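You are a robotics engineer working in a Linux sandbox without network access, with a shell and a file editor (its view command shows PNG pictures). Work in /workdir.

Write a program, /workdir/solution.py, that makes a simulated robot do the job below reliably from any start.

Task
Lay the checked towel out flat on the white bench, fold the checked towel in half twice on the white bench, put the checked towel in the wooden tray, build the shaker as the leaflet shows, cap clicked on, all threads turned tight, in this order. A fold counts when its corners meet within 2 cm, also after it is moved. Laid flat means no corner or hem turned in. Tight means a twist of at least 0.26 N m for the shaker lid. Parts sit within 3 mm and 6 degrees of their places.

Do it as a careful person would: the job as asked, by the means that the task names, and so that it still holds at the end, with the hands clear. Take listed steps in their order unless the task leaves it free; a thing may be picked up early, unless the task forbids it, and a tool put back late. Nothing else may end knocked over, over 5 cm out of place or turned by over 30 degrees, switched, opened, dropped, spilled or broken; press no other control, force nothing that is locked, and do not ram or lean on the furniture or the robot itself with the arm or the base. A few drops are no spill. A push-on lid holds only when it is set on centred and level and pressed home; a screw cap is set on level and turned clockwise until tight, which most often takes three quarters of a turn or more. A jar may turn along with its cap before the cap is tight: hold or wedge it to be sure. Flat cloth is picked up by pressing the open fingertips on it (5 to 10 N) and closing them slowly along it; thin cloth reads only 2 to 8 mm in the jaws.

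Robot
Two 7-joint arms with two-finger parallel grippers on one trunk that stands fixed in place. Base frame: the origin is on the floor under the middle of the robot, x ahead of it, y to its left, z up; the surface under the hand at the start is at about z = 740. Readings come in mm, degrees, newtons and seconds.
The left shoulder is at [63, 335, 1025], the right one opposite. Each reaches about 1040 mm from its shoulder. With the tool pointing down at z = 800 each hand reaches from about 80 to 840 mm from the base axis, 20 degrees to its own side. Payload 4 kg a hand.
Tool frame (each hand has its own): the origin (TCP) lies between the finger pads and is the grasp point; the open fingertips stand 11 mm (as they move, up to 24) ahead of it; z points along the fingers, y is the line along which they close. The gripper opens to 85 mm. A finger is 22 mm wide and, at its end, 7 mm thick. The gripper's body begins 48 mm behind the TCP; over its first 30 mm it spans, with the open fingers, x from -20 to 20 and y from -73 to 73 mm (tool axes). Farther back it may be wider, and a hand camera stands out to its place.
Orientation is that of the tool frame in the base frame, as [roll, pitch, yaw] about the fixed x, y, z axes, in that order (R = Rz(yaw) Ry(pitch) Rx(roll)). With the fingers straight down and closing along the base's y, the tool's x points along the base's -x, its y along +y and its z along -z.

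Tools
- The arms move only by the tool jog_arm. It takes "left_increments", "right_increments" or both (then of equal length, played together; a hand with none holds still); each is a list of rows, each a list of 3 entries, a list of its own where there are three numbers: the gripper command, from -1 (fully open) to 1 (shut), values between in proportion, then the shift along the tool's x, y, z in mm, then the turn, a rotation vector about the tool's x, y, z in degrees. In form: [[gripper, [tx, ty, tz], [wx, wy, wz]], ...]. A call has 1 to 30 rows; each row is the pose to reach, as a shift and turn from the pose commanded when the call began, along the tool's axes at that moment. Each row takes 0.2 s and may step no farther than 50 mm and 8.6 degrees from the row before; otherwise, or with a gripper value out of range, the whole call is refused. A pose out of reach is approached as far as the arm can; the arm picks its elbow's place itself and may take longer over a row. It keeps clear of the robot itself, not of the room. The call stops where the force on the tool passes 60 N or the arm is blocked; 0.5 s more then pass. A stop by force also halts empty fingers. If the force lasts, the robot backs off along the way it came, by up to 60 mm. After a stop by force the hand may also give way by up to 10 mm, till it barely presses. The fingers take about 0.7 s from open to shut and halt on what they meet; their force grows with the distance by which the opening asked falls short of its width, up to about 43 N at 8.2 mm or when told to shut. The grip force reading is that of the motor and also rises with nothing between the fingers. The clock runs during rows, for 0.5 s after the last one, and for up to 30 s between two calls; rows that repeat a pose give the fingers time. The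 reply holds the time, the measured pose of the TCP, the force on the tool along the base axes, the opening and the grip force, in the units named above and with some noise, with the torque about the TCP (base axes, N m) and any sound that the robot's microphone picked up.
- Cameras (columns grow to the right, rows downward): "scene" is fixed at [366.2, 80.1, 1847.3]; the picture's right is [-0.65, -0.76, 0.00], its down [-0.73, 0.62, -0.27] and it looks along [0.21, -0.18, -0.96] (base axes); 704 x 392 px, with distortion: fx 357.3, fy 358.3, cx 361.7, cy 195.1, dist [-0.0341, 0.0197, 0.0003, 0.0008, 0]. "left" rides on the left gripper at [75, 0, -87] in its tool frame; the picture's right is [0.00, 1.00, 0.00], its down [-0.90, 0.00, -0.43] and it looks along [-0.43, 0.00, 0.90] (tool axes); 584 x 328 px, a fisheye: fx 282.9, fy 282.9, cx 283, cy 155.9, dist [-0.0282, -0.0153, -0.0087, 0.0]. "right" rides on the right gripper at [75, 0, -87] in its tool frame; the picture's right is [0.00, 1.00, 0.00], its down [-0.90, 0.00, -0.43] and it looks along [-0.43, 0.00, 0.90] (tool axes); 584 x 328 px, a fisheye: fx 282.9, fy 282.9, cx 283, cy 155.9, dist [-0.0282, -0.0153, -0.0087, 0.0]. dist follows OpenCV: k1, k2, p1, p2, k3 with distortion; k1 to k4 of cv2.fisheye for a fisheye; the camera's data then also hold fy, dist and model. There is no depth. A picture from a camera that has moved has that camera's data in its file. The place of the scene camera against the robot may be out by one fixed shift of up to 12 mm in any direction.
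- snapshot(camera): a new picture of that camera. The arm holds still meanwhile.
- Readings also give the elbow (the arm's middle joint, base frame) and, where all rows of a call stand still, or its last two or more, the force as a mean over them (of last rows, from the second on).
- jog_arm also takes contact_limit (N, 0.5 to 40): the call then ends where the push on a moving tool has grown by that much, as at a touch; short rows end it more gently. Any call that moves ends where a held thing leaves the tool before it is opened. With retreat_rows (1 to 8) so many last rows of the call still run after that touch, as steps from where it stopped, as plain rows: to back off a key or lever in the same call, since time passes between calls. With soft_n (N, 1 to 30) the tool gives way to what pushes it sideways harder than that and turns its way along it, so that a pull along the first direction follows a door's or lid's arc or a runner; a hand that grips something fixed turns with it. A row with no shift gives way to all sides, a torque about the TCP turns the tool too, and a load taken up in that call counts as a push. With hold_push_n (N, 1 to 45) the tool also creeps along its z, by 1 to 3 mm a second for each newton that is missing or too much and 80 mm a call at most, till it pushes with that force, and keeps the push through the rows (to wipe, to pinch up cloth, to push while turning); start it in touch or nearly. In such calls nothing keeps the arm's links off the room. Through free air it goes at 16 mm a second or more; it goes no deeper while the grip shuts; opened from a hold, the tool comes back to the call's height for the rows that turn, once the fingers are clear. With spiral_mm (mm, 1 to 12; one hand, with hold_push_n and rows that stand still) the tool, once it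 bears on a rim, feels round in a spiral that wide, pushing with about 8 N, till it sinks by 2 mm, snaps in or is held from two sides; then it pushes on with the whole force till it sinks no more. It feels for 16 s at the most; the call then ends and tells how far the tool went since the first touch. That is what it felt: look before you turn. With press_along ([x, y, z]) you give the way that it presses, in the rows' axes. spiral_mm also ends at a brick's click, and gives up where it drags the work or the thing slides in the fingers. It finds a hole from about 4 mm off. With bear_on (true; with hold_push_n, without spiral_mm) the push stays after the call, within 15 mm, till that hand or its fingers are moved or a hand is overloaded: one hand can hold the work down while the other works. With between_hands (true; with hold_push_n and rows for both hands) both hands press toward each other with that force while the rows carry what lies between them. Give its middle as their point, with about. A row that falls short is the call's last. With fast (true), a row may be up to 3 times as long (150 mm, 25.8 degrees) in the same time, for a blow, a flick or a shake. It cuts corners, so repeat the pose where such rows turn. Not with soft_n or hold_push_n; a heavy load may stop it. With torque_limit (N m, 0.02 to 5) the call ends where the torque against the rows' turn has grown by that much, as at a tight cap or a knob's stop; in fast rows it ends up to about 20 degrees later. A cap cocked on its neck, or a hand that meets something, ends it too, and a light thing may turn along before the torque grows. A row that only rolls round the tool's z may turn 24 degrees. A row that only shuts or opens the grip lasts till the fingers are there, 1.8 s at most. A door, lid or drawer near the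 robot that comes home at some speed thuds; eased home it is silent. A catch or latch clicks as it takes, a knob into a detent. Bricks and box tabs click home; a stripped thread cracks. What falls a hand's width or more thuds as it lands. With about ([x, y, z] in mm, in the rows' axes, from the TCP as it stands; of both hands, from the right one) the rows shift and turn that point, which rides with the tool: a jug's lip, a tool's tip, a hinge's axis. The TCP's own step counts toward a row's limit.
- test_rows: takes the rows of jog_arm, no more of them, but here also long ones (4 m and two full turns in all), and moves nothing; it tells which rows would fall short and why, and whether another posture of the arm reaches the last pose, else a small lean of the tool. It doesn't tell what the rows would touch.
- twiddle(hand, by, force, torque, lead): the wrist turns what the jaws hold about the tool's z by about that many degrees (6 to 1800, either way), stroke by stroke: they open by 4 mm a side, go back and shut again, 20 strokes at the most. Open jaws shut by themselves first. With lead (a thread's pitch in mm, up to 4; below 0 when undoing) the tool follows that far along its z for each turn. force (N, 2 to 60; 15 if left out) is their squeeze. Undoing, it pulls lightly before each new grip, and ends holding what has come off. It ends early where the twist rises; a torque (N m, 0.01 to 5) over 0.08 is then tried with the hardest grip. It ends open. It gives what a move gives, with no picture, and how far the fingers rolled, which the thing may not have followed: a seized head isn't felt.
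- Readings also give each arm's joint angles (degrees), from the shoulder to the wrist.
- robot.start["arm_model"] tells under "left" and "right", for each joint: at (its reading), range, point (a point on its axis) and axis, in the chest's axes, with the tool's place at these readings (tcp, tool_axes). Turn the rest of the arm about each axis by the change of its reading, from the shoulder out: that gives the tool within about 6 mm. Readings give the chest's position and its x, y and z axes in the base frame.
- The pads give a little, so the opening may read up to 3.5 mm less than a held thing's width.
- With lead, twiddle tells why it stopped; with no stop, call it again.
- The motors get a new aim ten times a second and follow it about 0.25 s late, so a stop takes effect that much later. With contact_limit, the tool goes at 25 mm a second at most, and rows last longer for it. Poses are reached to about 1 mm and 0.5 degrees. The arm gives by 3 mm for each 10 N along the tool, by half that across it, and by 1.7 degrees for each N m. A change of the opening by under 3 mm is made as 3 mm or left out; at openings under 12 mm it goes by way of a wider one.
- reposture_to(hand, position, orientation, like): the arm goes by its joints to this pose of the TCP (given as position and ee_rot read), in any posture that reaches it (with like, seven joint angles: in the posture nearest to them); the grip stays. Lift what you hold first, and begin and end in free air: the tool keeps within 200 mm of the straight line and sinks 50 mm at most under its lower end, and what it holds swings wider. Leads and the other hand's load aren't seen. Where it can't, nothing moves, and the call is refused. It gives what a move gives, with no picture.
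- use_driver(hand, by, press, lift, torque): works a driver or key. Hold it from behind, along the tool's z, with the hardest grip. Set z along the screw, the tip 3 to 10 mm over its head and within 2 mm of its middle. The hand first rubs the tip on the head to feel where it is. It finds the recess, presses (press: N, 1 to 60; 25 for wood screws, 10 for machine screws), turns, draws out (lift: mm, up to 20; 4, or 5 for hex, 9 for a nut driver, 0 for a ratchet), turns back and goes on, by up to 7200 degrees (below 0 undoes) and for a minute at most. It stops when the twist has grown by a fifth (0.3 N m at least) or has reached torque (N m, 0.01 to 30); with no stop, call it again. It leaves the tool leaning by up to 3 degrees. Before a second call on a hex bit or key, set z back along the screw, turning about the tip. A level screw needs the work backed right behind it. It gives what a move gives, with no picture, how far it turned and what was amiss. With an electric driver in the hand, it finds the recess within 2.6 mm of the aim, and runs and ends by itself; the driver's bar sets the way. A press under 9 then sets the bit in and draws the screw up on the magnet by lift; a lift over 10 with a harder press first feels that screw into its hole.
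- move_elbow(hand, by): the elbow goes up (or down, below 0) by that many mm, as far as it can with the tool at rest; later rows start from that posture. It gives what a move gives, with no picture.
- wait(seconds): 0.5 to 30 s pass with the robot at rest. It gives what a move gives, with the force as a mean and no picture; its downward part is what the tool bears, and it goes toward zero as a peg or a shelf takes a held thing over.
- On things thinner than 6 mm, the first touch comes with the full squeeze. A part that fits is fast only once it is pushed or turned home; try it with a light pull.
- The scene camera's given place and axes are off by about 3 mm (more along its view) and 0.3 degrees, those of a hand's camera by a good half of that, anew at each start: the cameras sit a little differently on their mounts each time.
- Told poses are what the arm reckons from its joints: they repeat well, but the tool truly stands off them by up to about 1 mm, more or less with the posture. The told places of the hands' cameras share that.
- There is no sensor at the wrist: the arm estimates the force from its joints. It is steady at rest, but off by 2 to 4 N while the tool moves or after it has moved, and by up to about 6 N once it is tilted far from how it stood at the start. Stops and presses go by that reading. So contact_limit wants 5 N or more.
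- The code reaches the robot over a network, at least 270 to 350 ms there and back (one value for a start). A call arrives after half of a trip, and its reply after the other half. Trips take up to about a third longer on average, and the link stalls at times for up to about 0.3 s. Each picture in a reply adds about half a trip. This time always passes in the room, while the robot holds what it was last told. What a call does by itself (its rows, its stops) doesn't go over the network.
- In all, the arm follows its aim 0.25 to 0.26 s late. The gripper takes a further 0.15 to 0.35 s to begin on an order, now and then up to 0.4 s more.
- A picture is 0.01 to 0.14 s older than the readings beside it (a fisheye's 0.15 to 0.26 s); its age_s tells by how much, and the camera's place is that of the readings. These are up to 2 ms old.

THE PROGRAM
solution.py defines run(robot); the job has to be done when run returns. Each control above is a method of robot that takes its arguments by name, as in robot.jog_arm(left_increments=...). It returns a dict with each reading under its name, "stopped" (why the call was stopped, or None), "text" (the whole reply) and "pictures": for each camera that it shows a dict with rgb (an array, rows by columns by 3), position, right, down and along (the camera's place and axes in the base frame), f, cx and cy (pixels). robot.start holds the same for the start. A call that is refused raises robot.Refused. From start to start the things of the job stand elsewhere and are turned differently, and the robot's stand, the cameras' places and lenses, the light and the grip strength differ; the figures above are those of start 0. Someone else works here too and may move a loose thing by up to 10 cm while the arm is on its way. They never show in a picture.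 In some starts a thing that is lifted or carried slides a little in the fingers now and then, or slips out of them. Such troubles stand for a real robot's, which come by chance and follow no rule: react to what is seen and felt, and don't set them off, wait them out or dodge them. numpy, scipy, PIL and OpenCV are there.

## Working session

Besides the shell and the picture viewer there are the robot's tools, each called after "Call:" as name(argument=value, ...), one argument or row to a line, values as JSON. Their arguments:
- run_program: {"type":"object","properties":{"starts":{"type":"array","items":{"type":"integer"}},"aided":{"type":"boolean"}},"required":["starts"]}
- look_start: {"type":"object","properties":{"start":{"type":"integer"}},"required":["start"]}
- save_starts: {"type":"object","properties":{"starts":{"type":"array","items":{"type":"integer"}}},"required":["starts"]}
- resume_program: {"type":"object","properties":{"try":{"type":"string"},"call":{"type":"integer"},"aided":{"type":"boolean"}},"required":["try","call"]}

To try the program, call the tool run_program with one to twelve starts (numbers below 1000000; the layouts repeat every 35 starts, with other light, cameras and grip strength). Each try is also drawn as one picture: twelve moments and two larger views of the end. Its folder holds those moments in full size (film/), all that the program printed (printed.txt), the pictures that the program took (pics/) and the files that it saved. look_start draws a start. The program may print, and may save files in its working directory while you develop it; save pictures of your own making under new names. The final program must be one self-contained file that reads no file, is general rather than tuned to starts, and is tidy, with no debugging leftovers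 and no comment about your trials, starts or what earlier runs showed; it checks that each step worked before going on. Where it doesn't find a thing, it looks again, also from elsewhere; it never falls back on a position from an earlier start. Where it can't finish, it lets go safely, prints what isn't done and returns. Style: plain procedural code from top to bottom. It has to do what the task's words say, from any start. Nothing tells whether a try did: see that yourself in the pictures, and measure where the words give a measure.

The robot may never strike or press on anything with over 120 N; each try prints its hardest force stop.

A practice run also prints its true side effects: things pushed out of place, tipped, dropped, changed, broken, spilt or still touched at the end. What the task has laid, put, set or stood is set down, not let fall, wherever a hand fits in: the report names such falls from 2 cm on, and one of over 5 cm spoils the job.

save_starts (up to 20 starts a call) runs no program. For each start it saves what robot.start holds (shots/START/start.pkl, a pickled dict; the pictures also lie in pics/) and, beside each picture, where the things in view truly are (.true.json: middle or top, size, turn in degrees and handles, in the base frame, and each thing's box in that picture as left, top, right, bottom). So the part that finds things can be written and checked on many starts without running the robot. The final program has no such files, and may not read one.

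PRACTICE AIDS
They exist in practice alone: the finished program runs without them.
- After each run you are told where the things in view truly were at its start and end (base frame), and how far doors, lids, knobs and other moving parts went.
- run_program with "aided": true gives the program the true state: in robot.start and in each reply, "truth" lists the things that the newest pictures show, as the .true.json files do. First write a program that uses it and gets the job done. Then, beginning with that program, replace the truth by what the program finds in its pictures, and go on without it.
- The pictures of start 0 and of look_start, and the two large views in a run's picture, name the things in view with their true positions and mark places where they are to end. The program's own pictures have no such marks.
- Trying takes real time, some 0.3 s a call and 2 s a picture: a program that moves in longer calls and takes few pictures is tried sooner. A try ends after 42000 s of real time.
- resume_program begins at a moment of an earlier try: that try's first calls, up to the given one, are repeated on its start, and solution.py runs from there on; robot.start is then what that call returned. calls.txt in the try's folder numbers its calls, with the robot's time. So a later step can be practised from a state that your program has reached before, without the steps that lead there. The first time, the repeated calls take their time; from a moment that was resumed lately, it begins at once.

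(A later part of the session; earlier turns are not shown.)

Call:
run_program(
  starts=[1155,1156,1157,1158,1159,1160,1161,1162,1163,1164,1165,1166],
)

```text
start 1155: the program ran to its end; ended at 650 s after 248 calls; force stops 0; side effects: none; picture: runs/054_start1155/film.png
truly, at the start (base frame, mm): checked towel middle [554.0, -120.0, 743.0], its own corners [[347.0, 43.0, 744.0], [586.0, -129.0, 743.0], [723.0, -298.0, 741.0], [488.0, -103.0, 742.0]], 57% lying open; white bench top [680.0, 210.0, 740.0], turned -90.0 degrees; linen tray top [576.0, 215.0, 746.0], turned -75.0 degrees; shaker bottle middle [656.0, -438.0, 823.0], turned -16.0 degrees; wire mixing ball middle [441.0, -326.0, 768.0], turned -88.0 degrees; strainer middle [531.0, -323.0, 767.0], turned -88.0 degrees; carry ring middle [533.0, -407.0, 752.0], turned -88.0 degrees; shaker lid middle [409.0, -460.0, 764.0], turned -154.0 degrees; spout cap middle [663.0, -356.0, 758.0], turned 114.0 degrees; grey draining board middle [533.0, -365.0, 746.0], turned -88.0 degrees; wooden tray middle [576.0, 215.0, 752.0], turned -75.0 degrees
truly, at the end (base frame, mm): checked towel middle [574.0, 228.0, 750.0], its own corners [[482.0, 135.0, 752.0], [487.0, 129.0, 747.0], [487.0, 130.0, 749.0], [488.0, 127.0, 750.0]], 27% lying open; white bench top [680.0, 210.0, 740.0], turned -90.0 degrees; linen tray top [570.0, 237.0, 746.0], turned -75.0 degrees; shaker bottle middle [581.0, -99.0, 815.0], turned -10.0 degrees; carry ring middle [595.0, -99.0, 868.0], turned -88.0 degrees; shaker lid middle [581.0, -99.0, 893.0], turned -88.0 degrees; spout cap middle [581.0, -99.0, 906.0], turned 114.0 degrees; wooden tray middle [570.0, 237.0, 752.0], turned -75.0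 degrees; grey draining board middle [533.0, -365.0, 746.0], turned -88.0 degrees; shaker leaflet middle [901.0, -165.0, 873.0], turned -95.0 degrees; pink t-shirt middle [521.0, 483.0, 773.0], its own corners (two of the hem, then the upper outer ends) [[516.0, 484.0, 768.0], [520.0, 457.0, 741.0], [539.0, 532.0, 741.0], [565.0, 384.0, 741.0]], the middle of its top edge [593.0, 473.0, 742.0], 18% lying open
The towel lies folded in the tray and the shaker is built.

start 1156: the program ran to its end; ended at 612 s after 229 calls; force stops 0; side effects: none; picture: runs/054_start1156/film.png
truly, at the start (base frame, mm): checked towel middle [604.0, -120.0, 743.0], its own corners [[397.0, 43.0, 744.0], [636.0, -129.0, 743.0], [773.0, -298.0, 741.0], [538.0, -103.0, 742.0]], 57% lying open; white bench top [730.0, 210.0, 740.0], turned -90.0 degrees; linen tray top [608.0, 223.0, 746.0], turned -98.0 degrees; shaker bottle middle [650.0, -398.0, 823.0], turned -90.0 degrees; wire mixing ball middle [470.0, -318.0, 768.0], turned -90.0 degrees; strainer middle [560.0, -318.0, 767.0], turned -90.0 degrees; carry ring middle [558.0, -402.0, 752.0], turned -90.0 degrees; shaker lid middle [446.0, -442.0, 765.0], turned -126.0 degrees; spout cap middle [748.0, -433.0, 750.0], turned 161.0 degrees; grey draining board middle [560.0, -360.0, 746.0], turned -90.0 degrees; wooden tray middle [608.0, 223.0, 752.0], turned -98.0 degrees
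truly, at the end (base frame, mm): checked towel middle [610.0, 214.0, 751.0], its own corners [[487.0, 177.0, 753.0], [489.0, 169.0, 747.0], [488.0, 167.0, 749.0], [488.0, 171.0, 753.0]], 27% lying open; white bench top [730.0, 210.0, 740.0], turned -90.0 degrees; linen tray top [608.0, 223.0, 746.0], turned -98.0 degrees; shaker bottle middle [581.0, -98.0, 815.0], turned -85.0 degrees; carry ring middle [591.0, -90.0, 868.0], turned -47.0 degrees; shaker lid middle [581.0, -98.0, 893.0], turned -131.0 degrees; spout cap middle [581.0, -98.0, 906.0], turned 161.0 degrees; wooden tray middle [608.0, 223.0, 752.0], turned -98.0 degrees; grey draining board middle [560.0, -360.0, 746.0], turned -90.0 degrees; shaker leaflet middle [955.0, -224.0, 873.0], turned -87.0 degrees; pink t-shirt middle [571.0, 483.0, 773.0], its own corners (two of the hem, then the upper outer ends) [[566.0, 484.0, 768.0], [570.0, 457.0, 741.0], [589.0, 532.0, 741.0], [615.0, 384.0, 741.0]], the middle of its top edge [643.0, 473.0, 742.0], 18% lying open
The towel lies folded in the tray and the shaker is built.

start 1157: the program ran to its end; ended at 676 s after 250 calls; force stops 0; side effects: none; picture: runs/054_start1157/film.png
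truly, at the start (base frame, mm): checked towel middle [604.0, -220.0, 743.0], its own corners [[397.0, -57.0, 744.0], [636.0, -229.0, 743.0], [773.0, -398.0, 741.0], [538.0, -203.0, 742.0]], 57% lying open; white bench top [730.0, 110.0, 740.0], turned -90.0 degrees; linen tray top [698.0, 138.0, 746.0], turned -99.0 degrees; shaker bottle middle [668.0, -516.0, 823.0], turned -124.0 degrees; wire mixing ball middle [470.0, -418.0, 768.0], turned -90.0 degrees; strainer middle [560.0, -418.0, 767.0], turned -90.0 degrees; carry ring middle [558.0, -502.0, 752.0], turned -90.0 degrees; shaker lid middle [427.0, -483.0, 767.0], turned -173.0 degrees; spout cap middle [472.0, -562.0, 750.0], turned -161.0 degrees; grey draining board middle [560.0, -460.0, 746.0], turned -90.0 degrees; wooden tray middle [698.0, 138.0, 752.0], turned -99.0 degrees; pink t-shirt middle [571.0, 383.0, 773.0], its own corners (two of the hem, then the upper outer ends) [[566.0, 385.0, 768.0], [570.0, 357.0, 741.0], [589.0, 432.0, 741.0], [615.0, 284.0, 741.0]], the middle of its top edge [643.0, 373.0, 742.0], 18% lying open
truly, at the end (base frame, mm): checked towel middle [700.0, 126.0, 750.0], its own corners [[572.0, 98.0, 753.0], [580.0, 85.0, 747.0], [578.0, 86.0, 748.0], [573.0, 86.0, 753.0]], 27% lying open; white bench top [730.0, 110.0, 740.0], turned -90.0 degrees; linen tray top [698.0, 138.0, 746.0], turned -99.0 degrees; shaker bottle middle [581.0, -195.0, 815.0], turned -130.0 degrees; carry ring middle [594.0, -197.0, 868.0], turned -97.0 degrees; shaker lid middle [581.0, -195.0, 893.0], turned -177.0 degrees; spout cap middle [581.0, -195.0, 906.0], turned -166.0 degrees; wooden tray middle [698.0, 138.0, 752.0], turned -99.0 degrees; grey draining board middle [560.0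, -459.0, 746.0], turned -90.0 degrees; shaker leaflet middle [943.0, -322.0, 873.0], turned -91.0 degrees; pink t-shirt middle [571.0, 383.0, 773.0], its own corners (two of the hem, then the upper outer ends) [[566.0, 385.0, 768.0], [570.0, 357.0, 741.0], [589.0, 432.0, 741.0], [615.0, 284.0, 741.0]], the middle of its top edge [643.0, 373.0, 742.0], 18% lying open
The towel lies folded in the tray and the shaker is built.

start 1158: the program ran to its end; ended at 663 s after 250 calls; force stops 0; side effects: none; picture: runs/054_start1158/film.png
truly, at the start (base frame, mm): checked towel middle [604.0, -120.0, 743.0], its own corners [[397.0, 43.0, 744.0], [636.0, -129.0, 743.0], [773.0, -298.0, 741.0], [538.0, -103.0, 742.0]], 57% lying open; white bench top [730.0, 210.0, 740.0], turned -90.0 degrees; linen tray top [582.0, 166.0, 746.0], turned -87.0 degrees; shaker bottle middle [689.0, -421.0, 823.0], turned 116.0 degrees; wire mixing ball middle [470.0, -318.0, 768.0], turned -90.0 degrees; strainer middle [560.0, -318.0, 767.0], turned -90.0 degrees; carry ring middle [558.0, -402.0, 752.0], turned -90.0 degrees; shaker lid middle [448.0, -444.0, 765.0], turned 37.0 degrees; spout cap middle [461.0, -243.0, 750.0], turned -18.0 degrees; wooden tray middle [582.0, 166.0, 752.0], turned -87.0 degrees; grey draining board middle [560.0, -360.0, 746.0], turned -90.0 degrees
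truly, at the end (base frame, mm): checked towel middle [586.0, 193.0, 750.0], its own corners [[475.0, 123.0, 755.0], [480.0, 126.0, 747.0], [479.0, 122.0, 749.0], [480.0, 116.0, 750.0]], 27% lying open; white bench top [730.0, 210.0, 740.0], turned -90.0 degrees; linen tray top [581.0, 202.0, 746.0], turned -87.0 degrees; shaker bottle middle [582.0, -99.0, 815.0], turned 110.0 degrees; carry ring middle [596.0, -100.0, 868.0], turned -95.0 degrees; shaker lid middle [582.0, -99.0, 893.0], turned 27.0 degrees; spout cap middle [582.0, -99.0, 906.0], turned -19.0 degrees; wooden tray middle [581.0, 202.0, 752.0], turned -87.0 degrees; grey draining board middle [560.0, -359.0, 746.0], turned -91.0 degrees; shaker leaflet middle [944.0, -147.0, 873.0], turned -92.0 degrees; pink t-shirt middle [571.0, 483.0, 773.0], its own corners (two of the hem, then the upper outer ends) [[566.0, 484.0, 768.0], [570.0, 457.0, 741.0], [589.0, 532.0, 741.0], [615.0, 384.0, 741.0]], the middle of its top edge [643.0, 473.0, 742.0], 18% lying open
The towel lies folded in the tray and the shaker is built.

start 1159: the program ran to its end; ended at 676 s after 255 calls; force stops 0; side effects: none; picture: runs/054_start1159/film.png
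truly, at the start (base frame, mm): checked towel middle [554.0, -120.0, 743.0], its own corners [[347.0, 43.0, 744.0], [586.0, -129.0, 743.0], [723.0, -298.0, 741.0], [488.0, -103.0, 742.0]], 57% lying open; white bench top [680.0, 210.0, 740.0], turned -90.0 degrees; linen tray top [584.0, 244.0, 746.0], turned -79.0 degrees; shaker bottle middle [739.0, -370.0, 806.0], turned -86.0 degrees; wire mixing ball middle [421.0, -414.0, 767.0], turned -33.0 degrees; strainer middle [510.0, -318.0, 767.0], turned -90.0 degrees; carry ring middle [488.0, -427.0, 752.0], turned -120.0 degrees; shaker lid middle [364.0, -418.0, 764.0], turned 78.0 degrees; spout cap middle [597.0, -418.0, 758.0], turned 103.0 degrees; wooden tray middle [584.0, 244.0, 752.0], turned -79.0 degrees; grey draining board middle [510.0, -360.0, 746.0], turned -90.0 degrees
truly, at the end (base frame, mm): checked towel middle [586.0, 238.0, 751.0], its own corners [[482.0, 164.0, 754.0], [490.0, 151.0, 747.0], [487.0, 154.0, 748.0], [489.0, 151.0, 751.0]], 27% lying open; white bench top [680.0, 210.0, 740.0], turned -90.0 degrees; linen tray top [584.0, 244.0, 746.0], turned -79.0 degrees; shaker bottle middle [581.0, -97.0, 815.0], turned 63.0 degrees; carry ring middle [593.0, -104.0, 868.0], turned -123.0 degrees; shaker lid middle [581.0, -97.0, 893.0], turned 69.0 degrees; spout cap middle [581.0, -97.0, 906.0], turned 107.0 degrees; wooden tray middle [584.0, 244.0, 752.0], turned -79.0 degrees; grey draining board middle [507.0, -360.0, 746.0], turned -89.0 degrees; shaker leaflet middle [896.0, -240.0, 873.0], turned -95.0 degrees; pink t-shirt middle [521.0, 483.0, 773.0], its own corners (two of the hem, then the upper outer ends) [[516.0, 485.0, 768.0], [520.0, 457.0, 741.0], [539.0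, 532.0, 741.0], [565.0, 384.0, 741.0]], the middle of its top edge [593.0, 473.0, 742.0], 18% lying open
The towel lies folded in the tray and the shaker is built.

start 1160: the program ran to its end; ended at 664 s after 241 calls; force stops 0; side effects: none; picture: runs/054_start1160/film.png
truly, at the start (base frame, mm): checked towel middle [604.0, -170.0, 743.0], its own corners [[397.0, -7.0, 744.0], [636.0, -179.0, 743.0], [773.0, -348.0, 741.0], [538.0, -153.0, 742.0]], 57% lying open; white bench top [730.0, 160.0, 740.0], turned -90.0 degrees; linen tray top [548.0, 141.0, 746.0], turned -89.0 degrees; shaker bottle middle [650.0, -448.0, 823.0], turned -90.0 degrees; wire mixing ball middle [401.0, -376.0, 759.0], turned -83.0 degrees; strainer middle [560.0, -368.0, 767.0], turned -90.0 degrees; carry ring middle [558.0, -452.0, 752.0], turned -90.0 degrees; shaker lid middle [462.0, -452.0, 767.0], turned -90.0 degrees; spout cap middle [783.0, -435.0, 750.0], turned 170.0 degrees; grey draining board middle [560.0, -410.0, 746.0], turned -90.0 degrees; wooden tray middle [548.0, 141.0, 752.0], turned -89.0 degrees
truly, at the end (base frame, mm): checked towel middle [546.0, 148.0, 750.0], its own corners [[432.0, 95.0, 754.0], [433.0, 87.0, 747.0], [434.0, 89.0, 749.0], [436.0, 83.0, 751.0]], 27% lying open; white bench top [730.0, 160.0, 740.0], turned -90.0 degrees; linen tray top [548.0, 160.0, 746.0], turned -89.0 degrees; shaker bottle middle [581.0, -145.0, 815.0], turned -99.0 degrees; carry ring middle [593.0, -147.0, 868.0], turned -100.0 degrees; shaker lid middle [581.0, -145.0, 893.0], turned -102.0 degrees; spout cap middle [581.0, -145.0, 906.0], turned 173.0 degrees; wooden tray middle [548.0, 160.0, 752.0], turned -89.0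 degrees; grey draining board middle [560.0, -410.0, 746.0], turned -90.0 degrees; shaker leaflet middle [947.0, -255.0, 873.0], turned -94.0 degrees; pink t-shirt middle [571.0, 433.0, 773.0], its own corners (two of the hem, then the upper outer ends) [[566.0, 435.0, 768.0], [570.0, 407.0, 741.0], [589.0, 482.0, 741.0], [615.0, 334.0, 741.0]], the middle of its top edge [643.0, 423.0, 742.0], 18% lying open
The towel lies folded in the tray and the shaker is built.

start 1161: the program ran to its end; ended at 667 s after 240 calls; force stops 0; side effects: none; picture: runs/054_start1161/film.png
truly, at the start (base frame, mm): checked towel middle [554.0, -120.0, 743.0], its own corners [[347.0, 43.0, 744.0], [586.0, -129.0, 743.0], [723.0, -298.0, 741.0], [488.0, -103.0, 742.0]], 57% lying open; white bench top [680.0, 210.0, 740.0], turned -90.0 degrees; linen tray top [570.0, 249.0, 746.0], turned -93.0 degrees; shaker bottle middle [653.0, -436.0, 823.0], turned 28.0 degrees; wire mixing ball middle [444.0, -251.0, 759.0], turned 13.0 degrees; strainer middle [523.0, -329.0, 767.0], turned -88.0 degrees; carry ring middle [524.0, -413.0, 752.0], turned -88.0 degrees; shaker lid middle [417.0, -468.0, 763.0], turned 53.0 degrees; spout cap middle [608.0, -327.0, 758.0], turned -88.0 degrees; grey draining board middle [524.0, -371.0, 746.0], turned -88.0 degrees
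truly, at the end (base frame, mm): checked towel middle [556.0, 242.0, 757.0], its own corners [[450.0, 190.0, 754.0], [450.0, 186.0, 747.0], [452.0, 182.0, 748.0], [447.0, 185.0, 751.0]], 24% lying open; white bench top [680.0, 210.0, 740.0], turned -90.0 degrees; linen tray top [570.0, 249.0, 746.0], turned -93.0 degrees; shaker bottle middle [581.0, -100.0, 815.0], turned 21.0 degrees; carry ring middle [595.0, -100.0, 868.0], turned -93.0 degrees; shaker lid middle [581.0, -100.0, 893.0], turned 48.0 degrees; spout cap middle [581.0, -100.0, 906.0], turned -88.0 degrees; wooden tray middle [570.0, 249.0, 752.0], turned -93.0 degrees; shaker leaflet middle [887.0, -193.0, 873.0], turned -98.0 degrees; grey draining board middle [524.0, -371.0, 746.0], turned -88.0 degrees; pink t-shirt middle [521.0, 483.0, 773.0], its own corners (two of the hem, then the upper outer ends) [[516.0, 484.0, 768.0], [520.0, 457.0, 741.0], [539.0, 532.0, 741.0], [565.0, 384.0, 741.0]], the middle of its top edge [593.0, 473.0, 742.0], 18% lying open
The towel lies folded in the tray and the shaker is built.

start 1162: the program ran to its end; ended at 707 s after 254 calls; force stops 0; side effects: none; picture: runs/054_start1162/film.png
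truly, at the start (base frame, mm): checked towel middle [554.0, -120.0, 743.0], its own corners [[347.0, 43.0, 744.0], [586.0, -129.0, 743.0], [723.0, -298.0, 741.0], [488.0, -103.0, 742.0]], 57% lying open; white bench top [680.0, 210.0, 740.0], turned -90.0 degrees; linen tray top [652.0, 212.0, 746.0], turned -116.0 degrees; shaker bottle middle [618.0, -390.0, 823.0], turned -174.0 degrees; wire mixing ball middle [386.0, -332.0, 767.0], turned -121.0 degrees; strainer middle [503.0, -319.0, 767.0], turned -91.0 degrees; carry ring middle [500.0, -403.0, 752.0], turned -91.0 degrees; shaker lid middle [404.0, -402.0, 767.0], turned -91.0 degrees; spout cap middle [588.0, -320.0, 758.0], turned -91.0 degrees; grey draining board middle [502.0, -361.0, 746.0], turned -91.0 degrees
truly, at the end (base frame, mm): checked towel middle [653.0, 213.0, 750.0], its own corners [[523.0, 208.0, 752.0], [525.0, 202.0, 747.0], [524.0, 200.0, 748.0], [523.0, 199.0, 751.0]], 27% lying open; white bench top [680.0, 210.0, 740.0], turned -90.0 degrees; linen tray top [656.0, 221.0, 746.0], turned -115.0 degrees; shaker bottle middle [582.0, -104.0, 815.0], turned -174.0 degrees; carry ring middle [592.0, -96.0, 868.0], turned -54.0 degrees; shaker lid middle [582.0, -104.0, 893.0], turned -94.0 degrees; spout cap middle [582.0, -104.0, 906.0], turned -73.0 degrees; wooden tray middle [656.0, 221.0, 752.0], turned -115.0 degrees; shaker leaflet middle [892.0, -229.0, 873.0], turned -91.0 degrees; grey draining board middle [503.0, -389.0, 746.0], turned -89.0 degrees; pink t-shirt middle [522.0, 483.0, 773.0], its own corners (two of the hem, then the upper outer ends) [[516.0, 485.0, 768.0], [520.0, 457.0, 741.0], [539.0, 532.0, 741.0], [565.0, 384.0, 741.0]], the middle of its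 top edge [593.0, 473.0, 742.0], 18% lying open
The towel lies folded in the tray and the shaker is built.

start 1163: the program ran to its end; ended at 724 s after 256 calls; force stops 0; side effects: none; picture: runs/054_start1163/film.png
truly, at the start (base frame, mm): checked towel middle [604.0, -120.0, 743.0], its own corners [[397.0, 43.0, 744.0], [636.0, -129.0, 743.0], [773.0, -298.0, 741.0], [538.0, -103.0, 742.0]], 57% lying open; white bench top [730.0, 210.0, 740.0], turned -90.0 degrees; linen tray top [602.0, 245.0, 746.0], turned -100.0 degrees; shaker bottle middle [773.0, -424.0, 769.0], turned -79.0 degrees; wire mixing ball middle [499.0, -334.0, 767.0], turned -71.0 degrees; strainer middle [768.0, -340.0, 759.0], turned 55.0 degrees; carry ring middle [558.0, -402.0, 752.0], turned -90.0 degrees; shaker lid middle [417.0, -445.0, 763.0], turned -110.0 degrees; spout cap middle [637.0, -384.0, 758.0], turned -10.0 degrees; grey draining board middle [560.0, -360.0, 746.0], turned -90.0 degrees
truly, at the end (base frame, mm): checked towel middle [595.0, 238.0, 750.0], its own corners [[472.0, 204.0, 755.0], [471.0, 201.0, 747.0], [471.0, 198.0, 749.0], [471.0, 198.0, 750.0]], 27% lying open; white bench top [730.0, 210.0, 740.0], turned -90.0 degrees; linen tray top [602.0, 245.0, 746.0], turned -100.0 degrees; shaker bottle middle [580.0, -100.0, 815.0], turned 168.0 degrees; carry ring middle [594.0, -100.0, 868.0], turned -88.0 degrees; shaker lid middle [580.0, -100.0, 893.0], turned -108.0 degrees; spout cap middle [580.0, -100.0, 906.0], turned -7.0 degrees; wooden tray middle [602.0, 245.0, 752.0], turned -100.0 degrees; grey draining board middle [558.0, -360.0, 746.0], turned -90.0 degrees; shaker leaflet middle [950.0,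 -226.0, 873.0], turned -89.0 degrees; pink t-shirt middle [571.0, 483.0, 773.0], its own corners (two of the hem, then the upper outer ends) [[566.0, 484.0, 768.0], [570.0, 457.0, 741.0], [589.0, 532.0, 741.0], [615.0, 384.0, 741.0]], the middle of its top edge [643.0, 473.0, 742.0], 18% lying open
The towel lies folded in the tray and the shaker is built.

start 1164: the program ran to its end; ended at 676 s after 252 calls; force stops 0; side effects: none; picture: runs/054_start1164/film.png
truly, at the start (base frame, mm): checked towel middle [504.0, -220.0, 743.0], its own corners [[297.0, -57.0, 744.0], [536.0, -229.0, 743.0], [673.0, -398.0, 741.0], [438.0, -203.0, 742.0]], 57% lying open; white bench top [630.0, 110.0, 740.0], turned -90.0 degrees; linen tray top [483.0, 143.0, 746.0], turned -94.0 degrees; shaker bottle middle [601.0, -507.0, 823.0], turned 33.0 degrees; wire mixing ball middle [379.0, -415.0, 768.0], turned -90.0 degrees; strainer middle [469.0, -415.0, 767.0], turned -90.0 degrees; carry ring middle [468.0, -499.0, 752.0], turned -90.0 degrees; shaker lid middle [371.0, -499.0, 767.0], turned -90.0 degrees; spout cap middle [554.0, -415.0, 758.0], turned -90.0 degrees; grey draining board middle [469.0, -457.0, 746.0], turned -90.0 degrees; wooden tray middle [483.0, 143.0, 752.0], turned -94.0 degrees
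truly, at the end (base frame, mm): checked towel middle [478.0, 137.0, 751.0], its own corners [[357.0, 91.0, 755.0], [360.0, 83.0, 747.0], [359.0, 82.0, 749.0], [359.0, 80.0, 750.0]], 27% lying open; white bench top [630.0, 110.0, 740.0], turned -90.0 degrees; linen tray top [483.0, 143.0, 746.0], turned -94.0 degrees; shaker bottle middle [530.0, -197.0, 815.0], turned 30.0 degrees; carry ring middle [543.0, -198.0, 868.0], turned -90.0 degrees; shaker lid middle [530.0, -197.0, 893.0], turned -101.0 degrees; spout cap middle [530.0, -197.0, 906.0], turned -91.0 degrees; wooden tray middle [483.0, 143.0, 752.0], turned -94.0 degrees; shaker leaflet middle [840.0, -264.0, 873.0], turned -90.0 degrees; grey draining board middle [469.0, -456.0, 746.0], turned -91.0 degrees; pink t-shirt middle [471.0, 383.0, 773.0], its own corners (two of the hem, then the upper outer ends) [[466.0, 385.0, 768.0], [470.0, 357.0, 741.0], [489.0, 432.0, 741.0], [515.0, 284.0, 741.0]], the middle of its top edge [543.0, 373.0, 742.0], 18% lying open
The towel lies folded in the tray and the shaker is built.

start 1165: the program ran to its end; ended at 659 s after 239 calls; force stops 0; side effects: none; picture: runs/054_start1165/film.png
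truly, at the start (base frame, mm): checked towel middle [504.0, -120.0, 743.0], its own corners [[297.0, 43.0, 744.0], [536.0, -129.0, 743.0], [673.0, -298.0, 741.0], [438.0, -103.0, 742.0]], 57% lying open; white bench top [630.0, 210.0, 740.0], turned -90.0 degrees; linen tray top [560.0, 210.0, 746.0], turned -70.0 degrees; shaker bottle middle [569.0, -399.0, 823.0], turned 139.0 degrees; wire mixing ball middle [370.0, -318.0, 768.0], turned -90.0 degrees; strainer middle [460.0, -318.0, 767.0], turned -90.0 degrees; carry ring middle [458.0, -402.0, 752.0], turned -90.0 degrees; shaker lid middle [322.0, -447.0, 763.0], turned -115.0 degrees; spout cap middle [647.0, -356.0, 750.0], turned 178.0 degrees; grey draining board middle [460.0, -360.0, 746.0], turned -90.0 degrees
truly, at the end (base frame, mm): checked towel middle [551.0, 235.0, 751.0], its own corners [[455.0, 149.0, 754.0], [464.0, 140.0, 747.0], [466.0, 139.0, 748.0], [457.0, 144.0, 751.0]], 27% lying open; white bench top [630.0, 210.0, 740.0], turned -90.0 degrees; linen tray top [548.0, 244.0, 746.0], turned -71.0 degrees; shaker bottle middle [532.0, -99.0, 815.0], turned 140.0 degrees; carry ring middle [545.0, -99.0, 868.0], turned -89.0 degrees; shaker lid middle [532.0, -99.0, 893.0], turned -122.0 degrees; spout cap middle [532.0, -99.0, 906.0], turned 179.0 degrees; wooden tray middle [548.0, 244.0, 752.0], turned -71.0 degrees; grey draining board middle [460.0, -361.0, 746.0], turned -90.0 degrees; shaker leaflet middle [853.0, -196.0, 873.0], turned -86.0 degrees; pink t-shirt middle [471.0, 483.0, 773.0], its own corners (two of the hem, then the upper outer ends) [[466.0, 485.0, 768.0], [470.0, 457.0, 741.0], [489.0, 532.0, 741.0], [515.0, 384.0, 741.0]], the middle of its top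 edge [543.0, 473.0, 742.0], 18% lying open
The towel lies folded in the tray and the shaker is built.

start 1166: the program ran to its end; ended at 631 s after 236 calls; force stops 0; side effects: none; picture: runs/054_start1166/film.png
truly, at the start (base frame, mm): checked towel middle [504.0, -220.0, 743.0], its own corners [[297.0, -57.0, 744.0], [536.0, -229.0, 743.0], [673.0, -398.0, 741.0], [438.0, -203.0, 742.0]], 57% lying open; white bench top [630.0, 110.0, 740.0], turned -90.0 degrees; linen tray top [595.0, 62.0, 746.0], turned -88.0 degrees; shaker bottle middle [550.0, -451.0, 823.0], turned -75.0 degrees; wire mixing ball middle [338.0, -453.0, 767.0], turned 34.0 degrees; strainer middle [460.0, -418.0, 767.0], turned -90.0 degrees; carry ring middle [458.0, -502.0, 752.0], turned -90.0 degrees; shaker lid middle [343.0, -545.0, 764.0], turned 120.0 degrees; spout cap middle [663.0, -490.0, 750.0], turned 34.0 degrees; wooden tray middle [595.0, 62.0, 752.0], turned -88.0 degrees; grey draining board middle [460.0, -460.0, 746.0], turned -90.0 degrees
truly, at the end (base frame, mm): checked towel middle [589.0, 90.0, 750.0], its own corners [[475.0, 28.0, 752.0], [474.0, 27.0, 747.0], [476.0, 25.0, 748.0], [479.0, 22.0, 751.0]], 27% lying open; white bench top [630.0, 110.0, 740.0], turned -90.0 degrees; linen tray top [594.0, 101.0, 746.0], turned -88.0 degrees; shaker bottle middle [533.0, -198.0, 815.0], turned -74.0 degrees; carry ring middle [546.0, -198.0, 868.0], turned -90.0 degrees; shaker lid middle [533.0, -198.0, 893.0], turned 117.0 degrees; spout cap middle [533.0, -198.0, 906.0], turned 36.0 degrees; wooden tray middle [594.0, 101.0, 752.0], turned -88.0 degrees; grey draining board middle [460.0, -460.0, 746.0], turned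 -90.0 degrees; shaker leaflet middle [842.0, -313.0, 873.0], turned -89.0 degrees; pink t-shirt middle [471.0, 383.0, 773.0], its own corners (two of the hem, then the upper outer ends) [[466.0, 385.0, 768.0], [470.0, 357.0, 741.0], [489.0, 432.0, 741.0], [515.0, 284.0, 741.0]], the middle of its top edge [543.0, 373.0, 742.0], 18% lying open
The towel lies folded in the tray and the shaker is built.
```

View /workdir/runs/054_start1161/film.png

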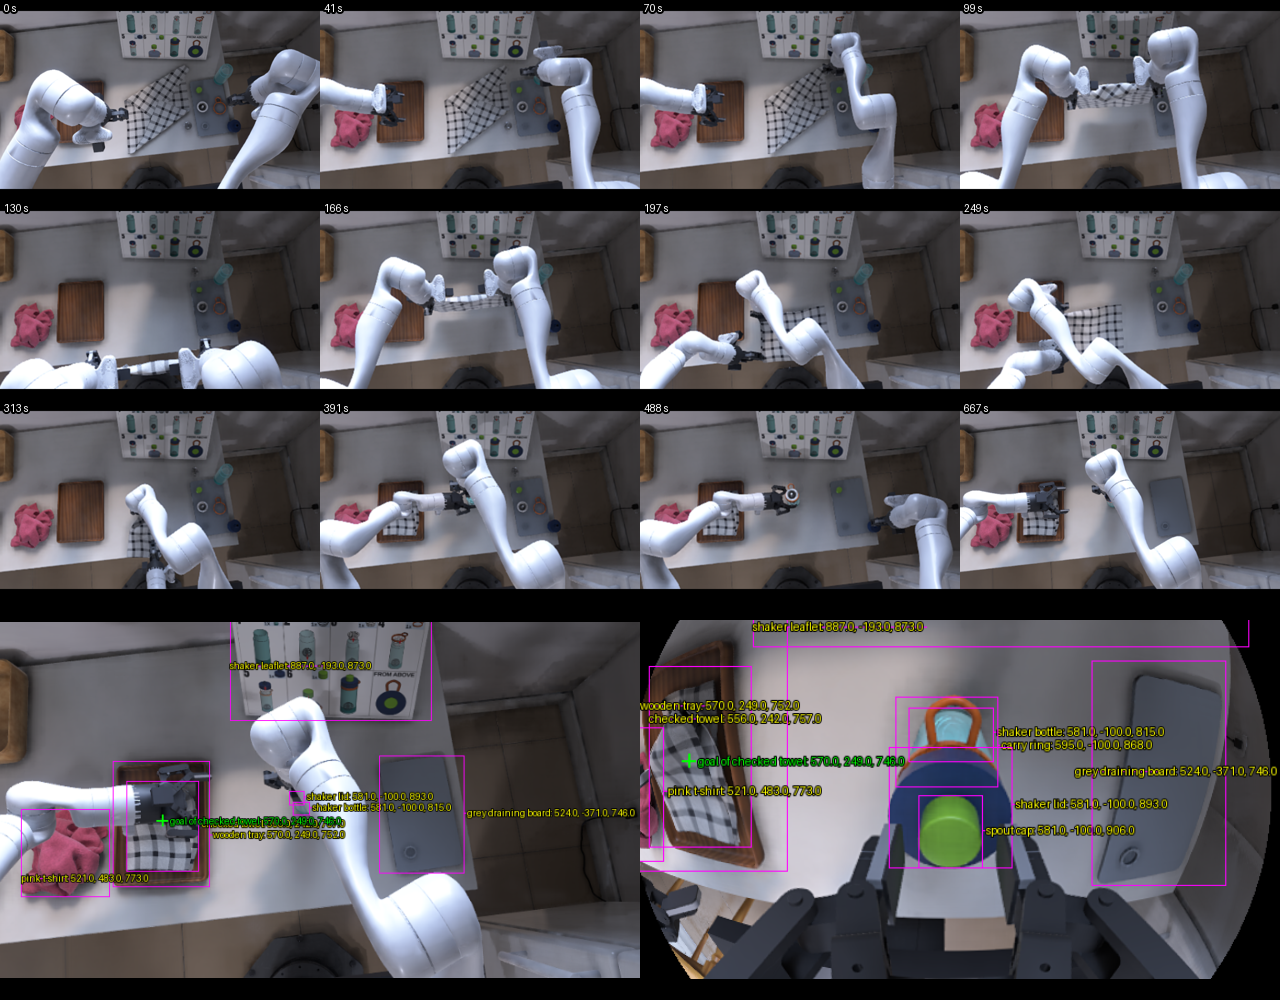

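```bash
cd /workdir; ls runs/054_start1161/ runs/054_start1161/film; ls runs/054_start1161/pics/*.png | wc -l; head -5 runs/054_start1161/calls.txt; grep -n snapshot runs/054_start1161/calls.txt | head -50
```

```text
runs/054_start1161/:
calls.txt
film
film.png
pics
printed.txt
solution.py

runs/054_start1161/film:
00_0s.png
01_41s.png
02_70s.png
03_99s.png
04_130s.png
05_166s.png
06_197s.png
07_249s.png
08_313s.png
09_391s.png
10_488s.png
11_667s.png
44
1 3.1 s reposture_to
2 3.5 s snapshot
3 17.5 s reposture_to
4 19.6 s jog_arm
5 19.9 s snapshot
2:2 3.5 s snapshot
5:5 19.9 s snapshot
6:6 20.6 s snapshot
10:10 36.7 s snapshot
13:13 40.6 s snapshot
16:16 49.6 s snapshot
28:28 81.6 s snapshot
29:29 82.2 s snapshot
39:39 111.6 s snapshot
40:40 112.2 s snapshot
51:51 146.2 s snapshot
52:52 146.8 s snapshot
63:63 182.1 s snapshot
64:64 182.7 s snapshot
78:78 219.5 s snapshot
89:89 251.3 s snapshot
90:90 251.9 s snapshot
94:94 257.3 s snapshot
95:95 257.9 s snapshot
97:97 260.4 s snapshot
98:98 261.1 s snapshot
100:100 263.1 s snapshot
102:102 265.2 s snapshot
108:108 280.0 s snapshot
110:110 286.2 s snapshot
114:114 299.1 s snapshot
116:116 303.3 s snapshot
118:118 306.4 s snapshot
131:131 343.8 s snapshot
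134:134 347.3 s snapshot
137:137 351.2 s snapshot
139:139 354.9 s snapshot
148:148 375.4 s snapshot
155:155 394.7 s snapshot
166:166 421.6 s snapshot
178:178 451.2 s snapshot
181:181 455.8 s snapshot
193:193 488.2 s snapshot
203:203 512.1 s snapshot
216:216 608.2 s snapshot
226:226 630.3 s snapshot
```

```bash
cd /workdir; cmp solution.py final_054.py && echo same; wc -l solution.py; ls runs | tail -15; ls runs/054_start1161 runs/054_start1161/film 2>/dev/null | head -40
```

```text
same
1710 solution.py
053_start1152
053_start1153
053_start1154
054_start1155
054_start1156
054_start1157
054_start1158
054_start1159
054_start1160
054_start1161
054_start1162
054_start1163
054_start1164
054_start1165
054_start1166
runs/054_start1161:
calls.txt
film
film.png
pics
printed.txt
solution.py

runs/054_start1161/film:
00_0s.png
01_41s.png
02_70s.png
03_99s.png
04_130s.png
05_166s.png
06_197s.png
07_249s.png
08_313s.png
09_391s.png
10_488s.png
11_667s.png
```

```bash
cd /workdir; cat runs/054_start1161/printed.txt | tail -30; ls runs/054_start1161/pics | grep png | tr '\n' ' '; grep -n snapshot runs/054_start1161/calls.txt | head -40
```

```text
The towel lies folded in the tray and the shaker is built.
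000_left.png 000_right.png 000_scene.png 002_left.png 006_left.png 007_right.png 013_right.png 016_right.png 021_right.png 037_left.png 038_right.png 052_left.png 053_right.png 069_left.png 070_right.png 084_left.png 085_right.png 102_right.png 116_left.png 117_right.png 121_left.png 122_right.png 124_left.png 125_right.png 128_left.png 130_left.png 137_right.png 139_left.png 144_left.png 146_left.png 148_left.png 163_left.png 166_right.png 170_right.png 172_right.png 182_right.png 190_right.png 202_right.png 215_right.png 218_right.png 232_right.png 242_right.png 257_right.png 267_right.png 2:2 3.5 s snapshot
5:5 19.9 s snapshot
6:6 20.6 s snapshot
10:10 36.7 s snapshot
13:13 40.6 s snapshot
16:16 49.6 s snapshot
28:28 81.6 s snapshot
29:29 82.2 s snapshot
39:39 111.6 s snapshot
40:40 112.2 s snapshot
51:51 146.2 s snapshot
52:52 146.8 s snapshot
63:63 182.1 s snapshot
64:64 182.7 s snapshot
78:78 219.5 s snapshot
89:89 251.3 s snapshot
90:90 251.9 s snapshot
94:94 257.3 s snapshot
95:95 257.9 s snapshot
97:97 260.4 s snapshot
98:98 261.1 s snapshot
100:100 263.1 s snapshot
102:102 265.2 s snapshot
108:108 280.0 s snapshot
110:110 286.2 s snapshot
114:114 299.1 s snapshot
116:116 303.3 s snapshot
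118:118 306.4 s snapshot
131:131 343.8 s snapshot
134:134 347.3 s snapshot
137:137 351.2 s snapshot
139:139 354.9 s snapshot
148:148 375.4 s snapshot
155:155 394.7 s snapshot
166:166 421.6 s snapshot
178:178 451.2 s snapshot
181:181 455.8 s snapshot
193:193 488.2 s snapshot
203:203 512.1 s snapshot
216:216 608.2 s snapshot
```

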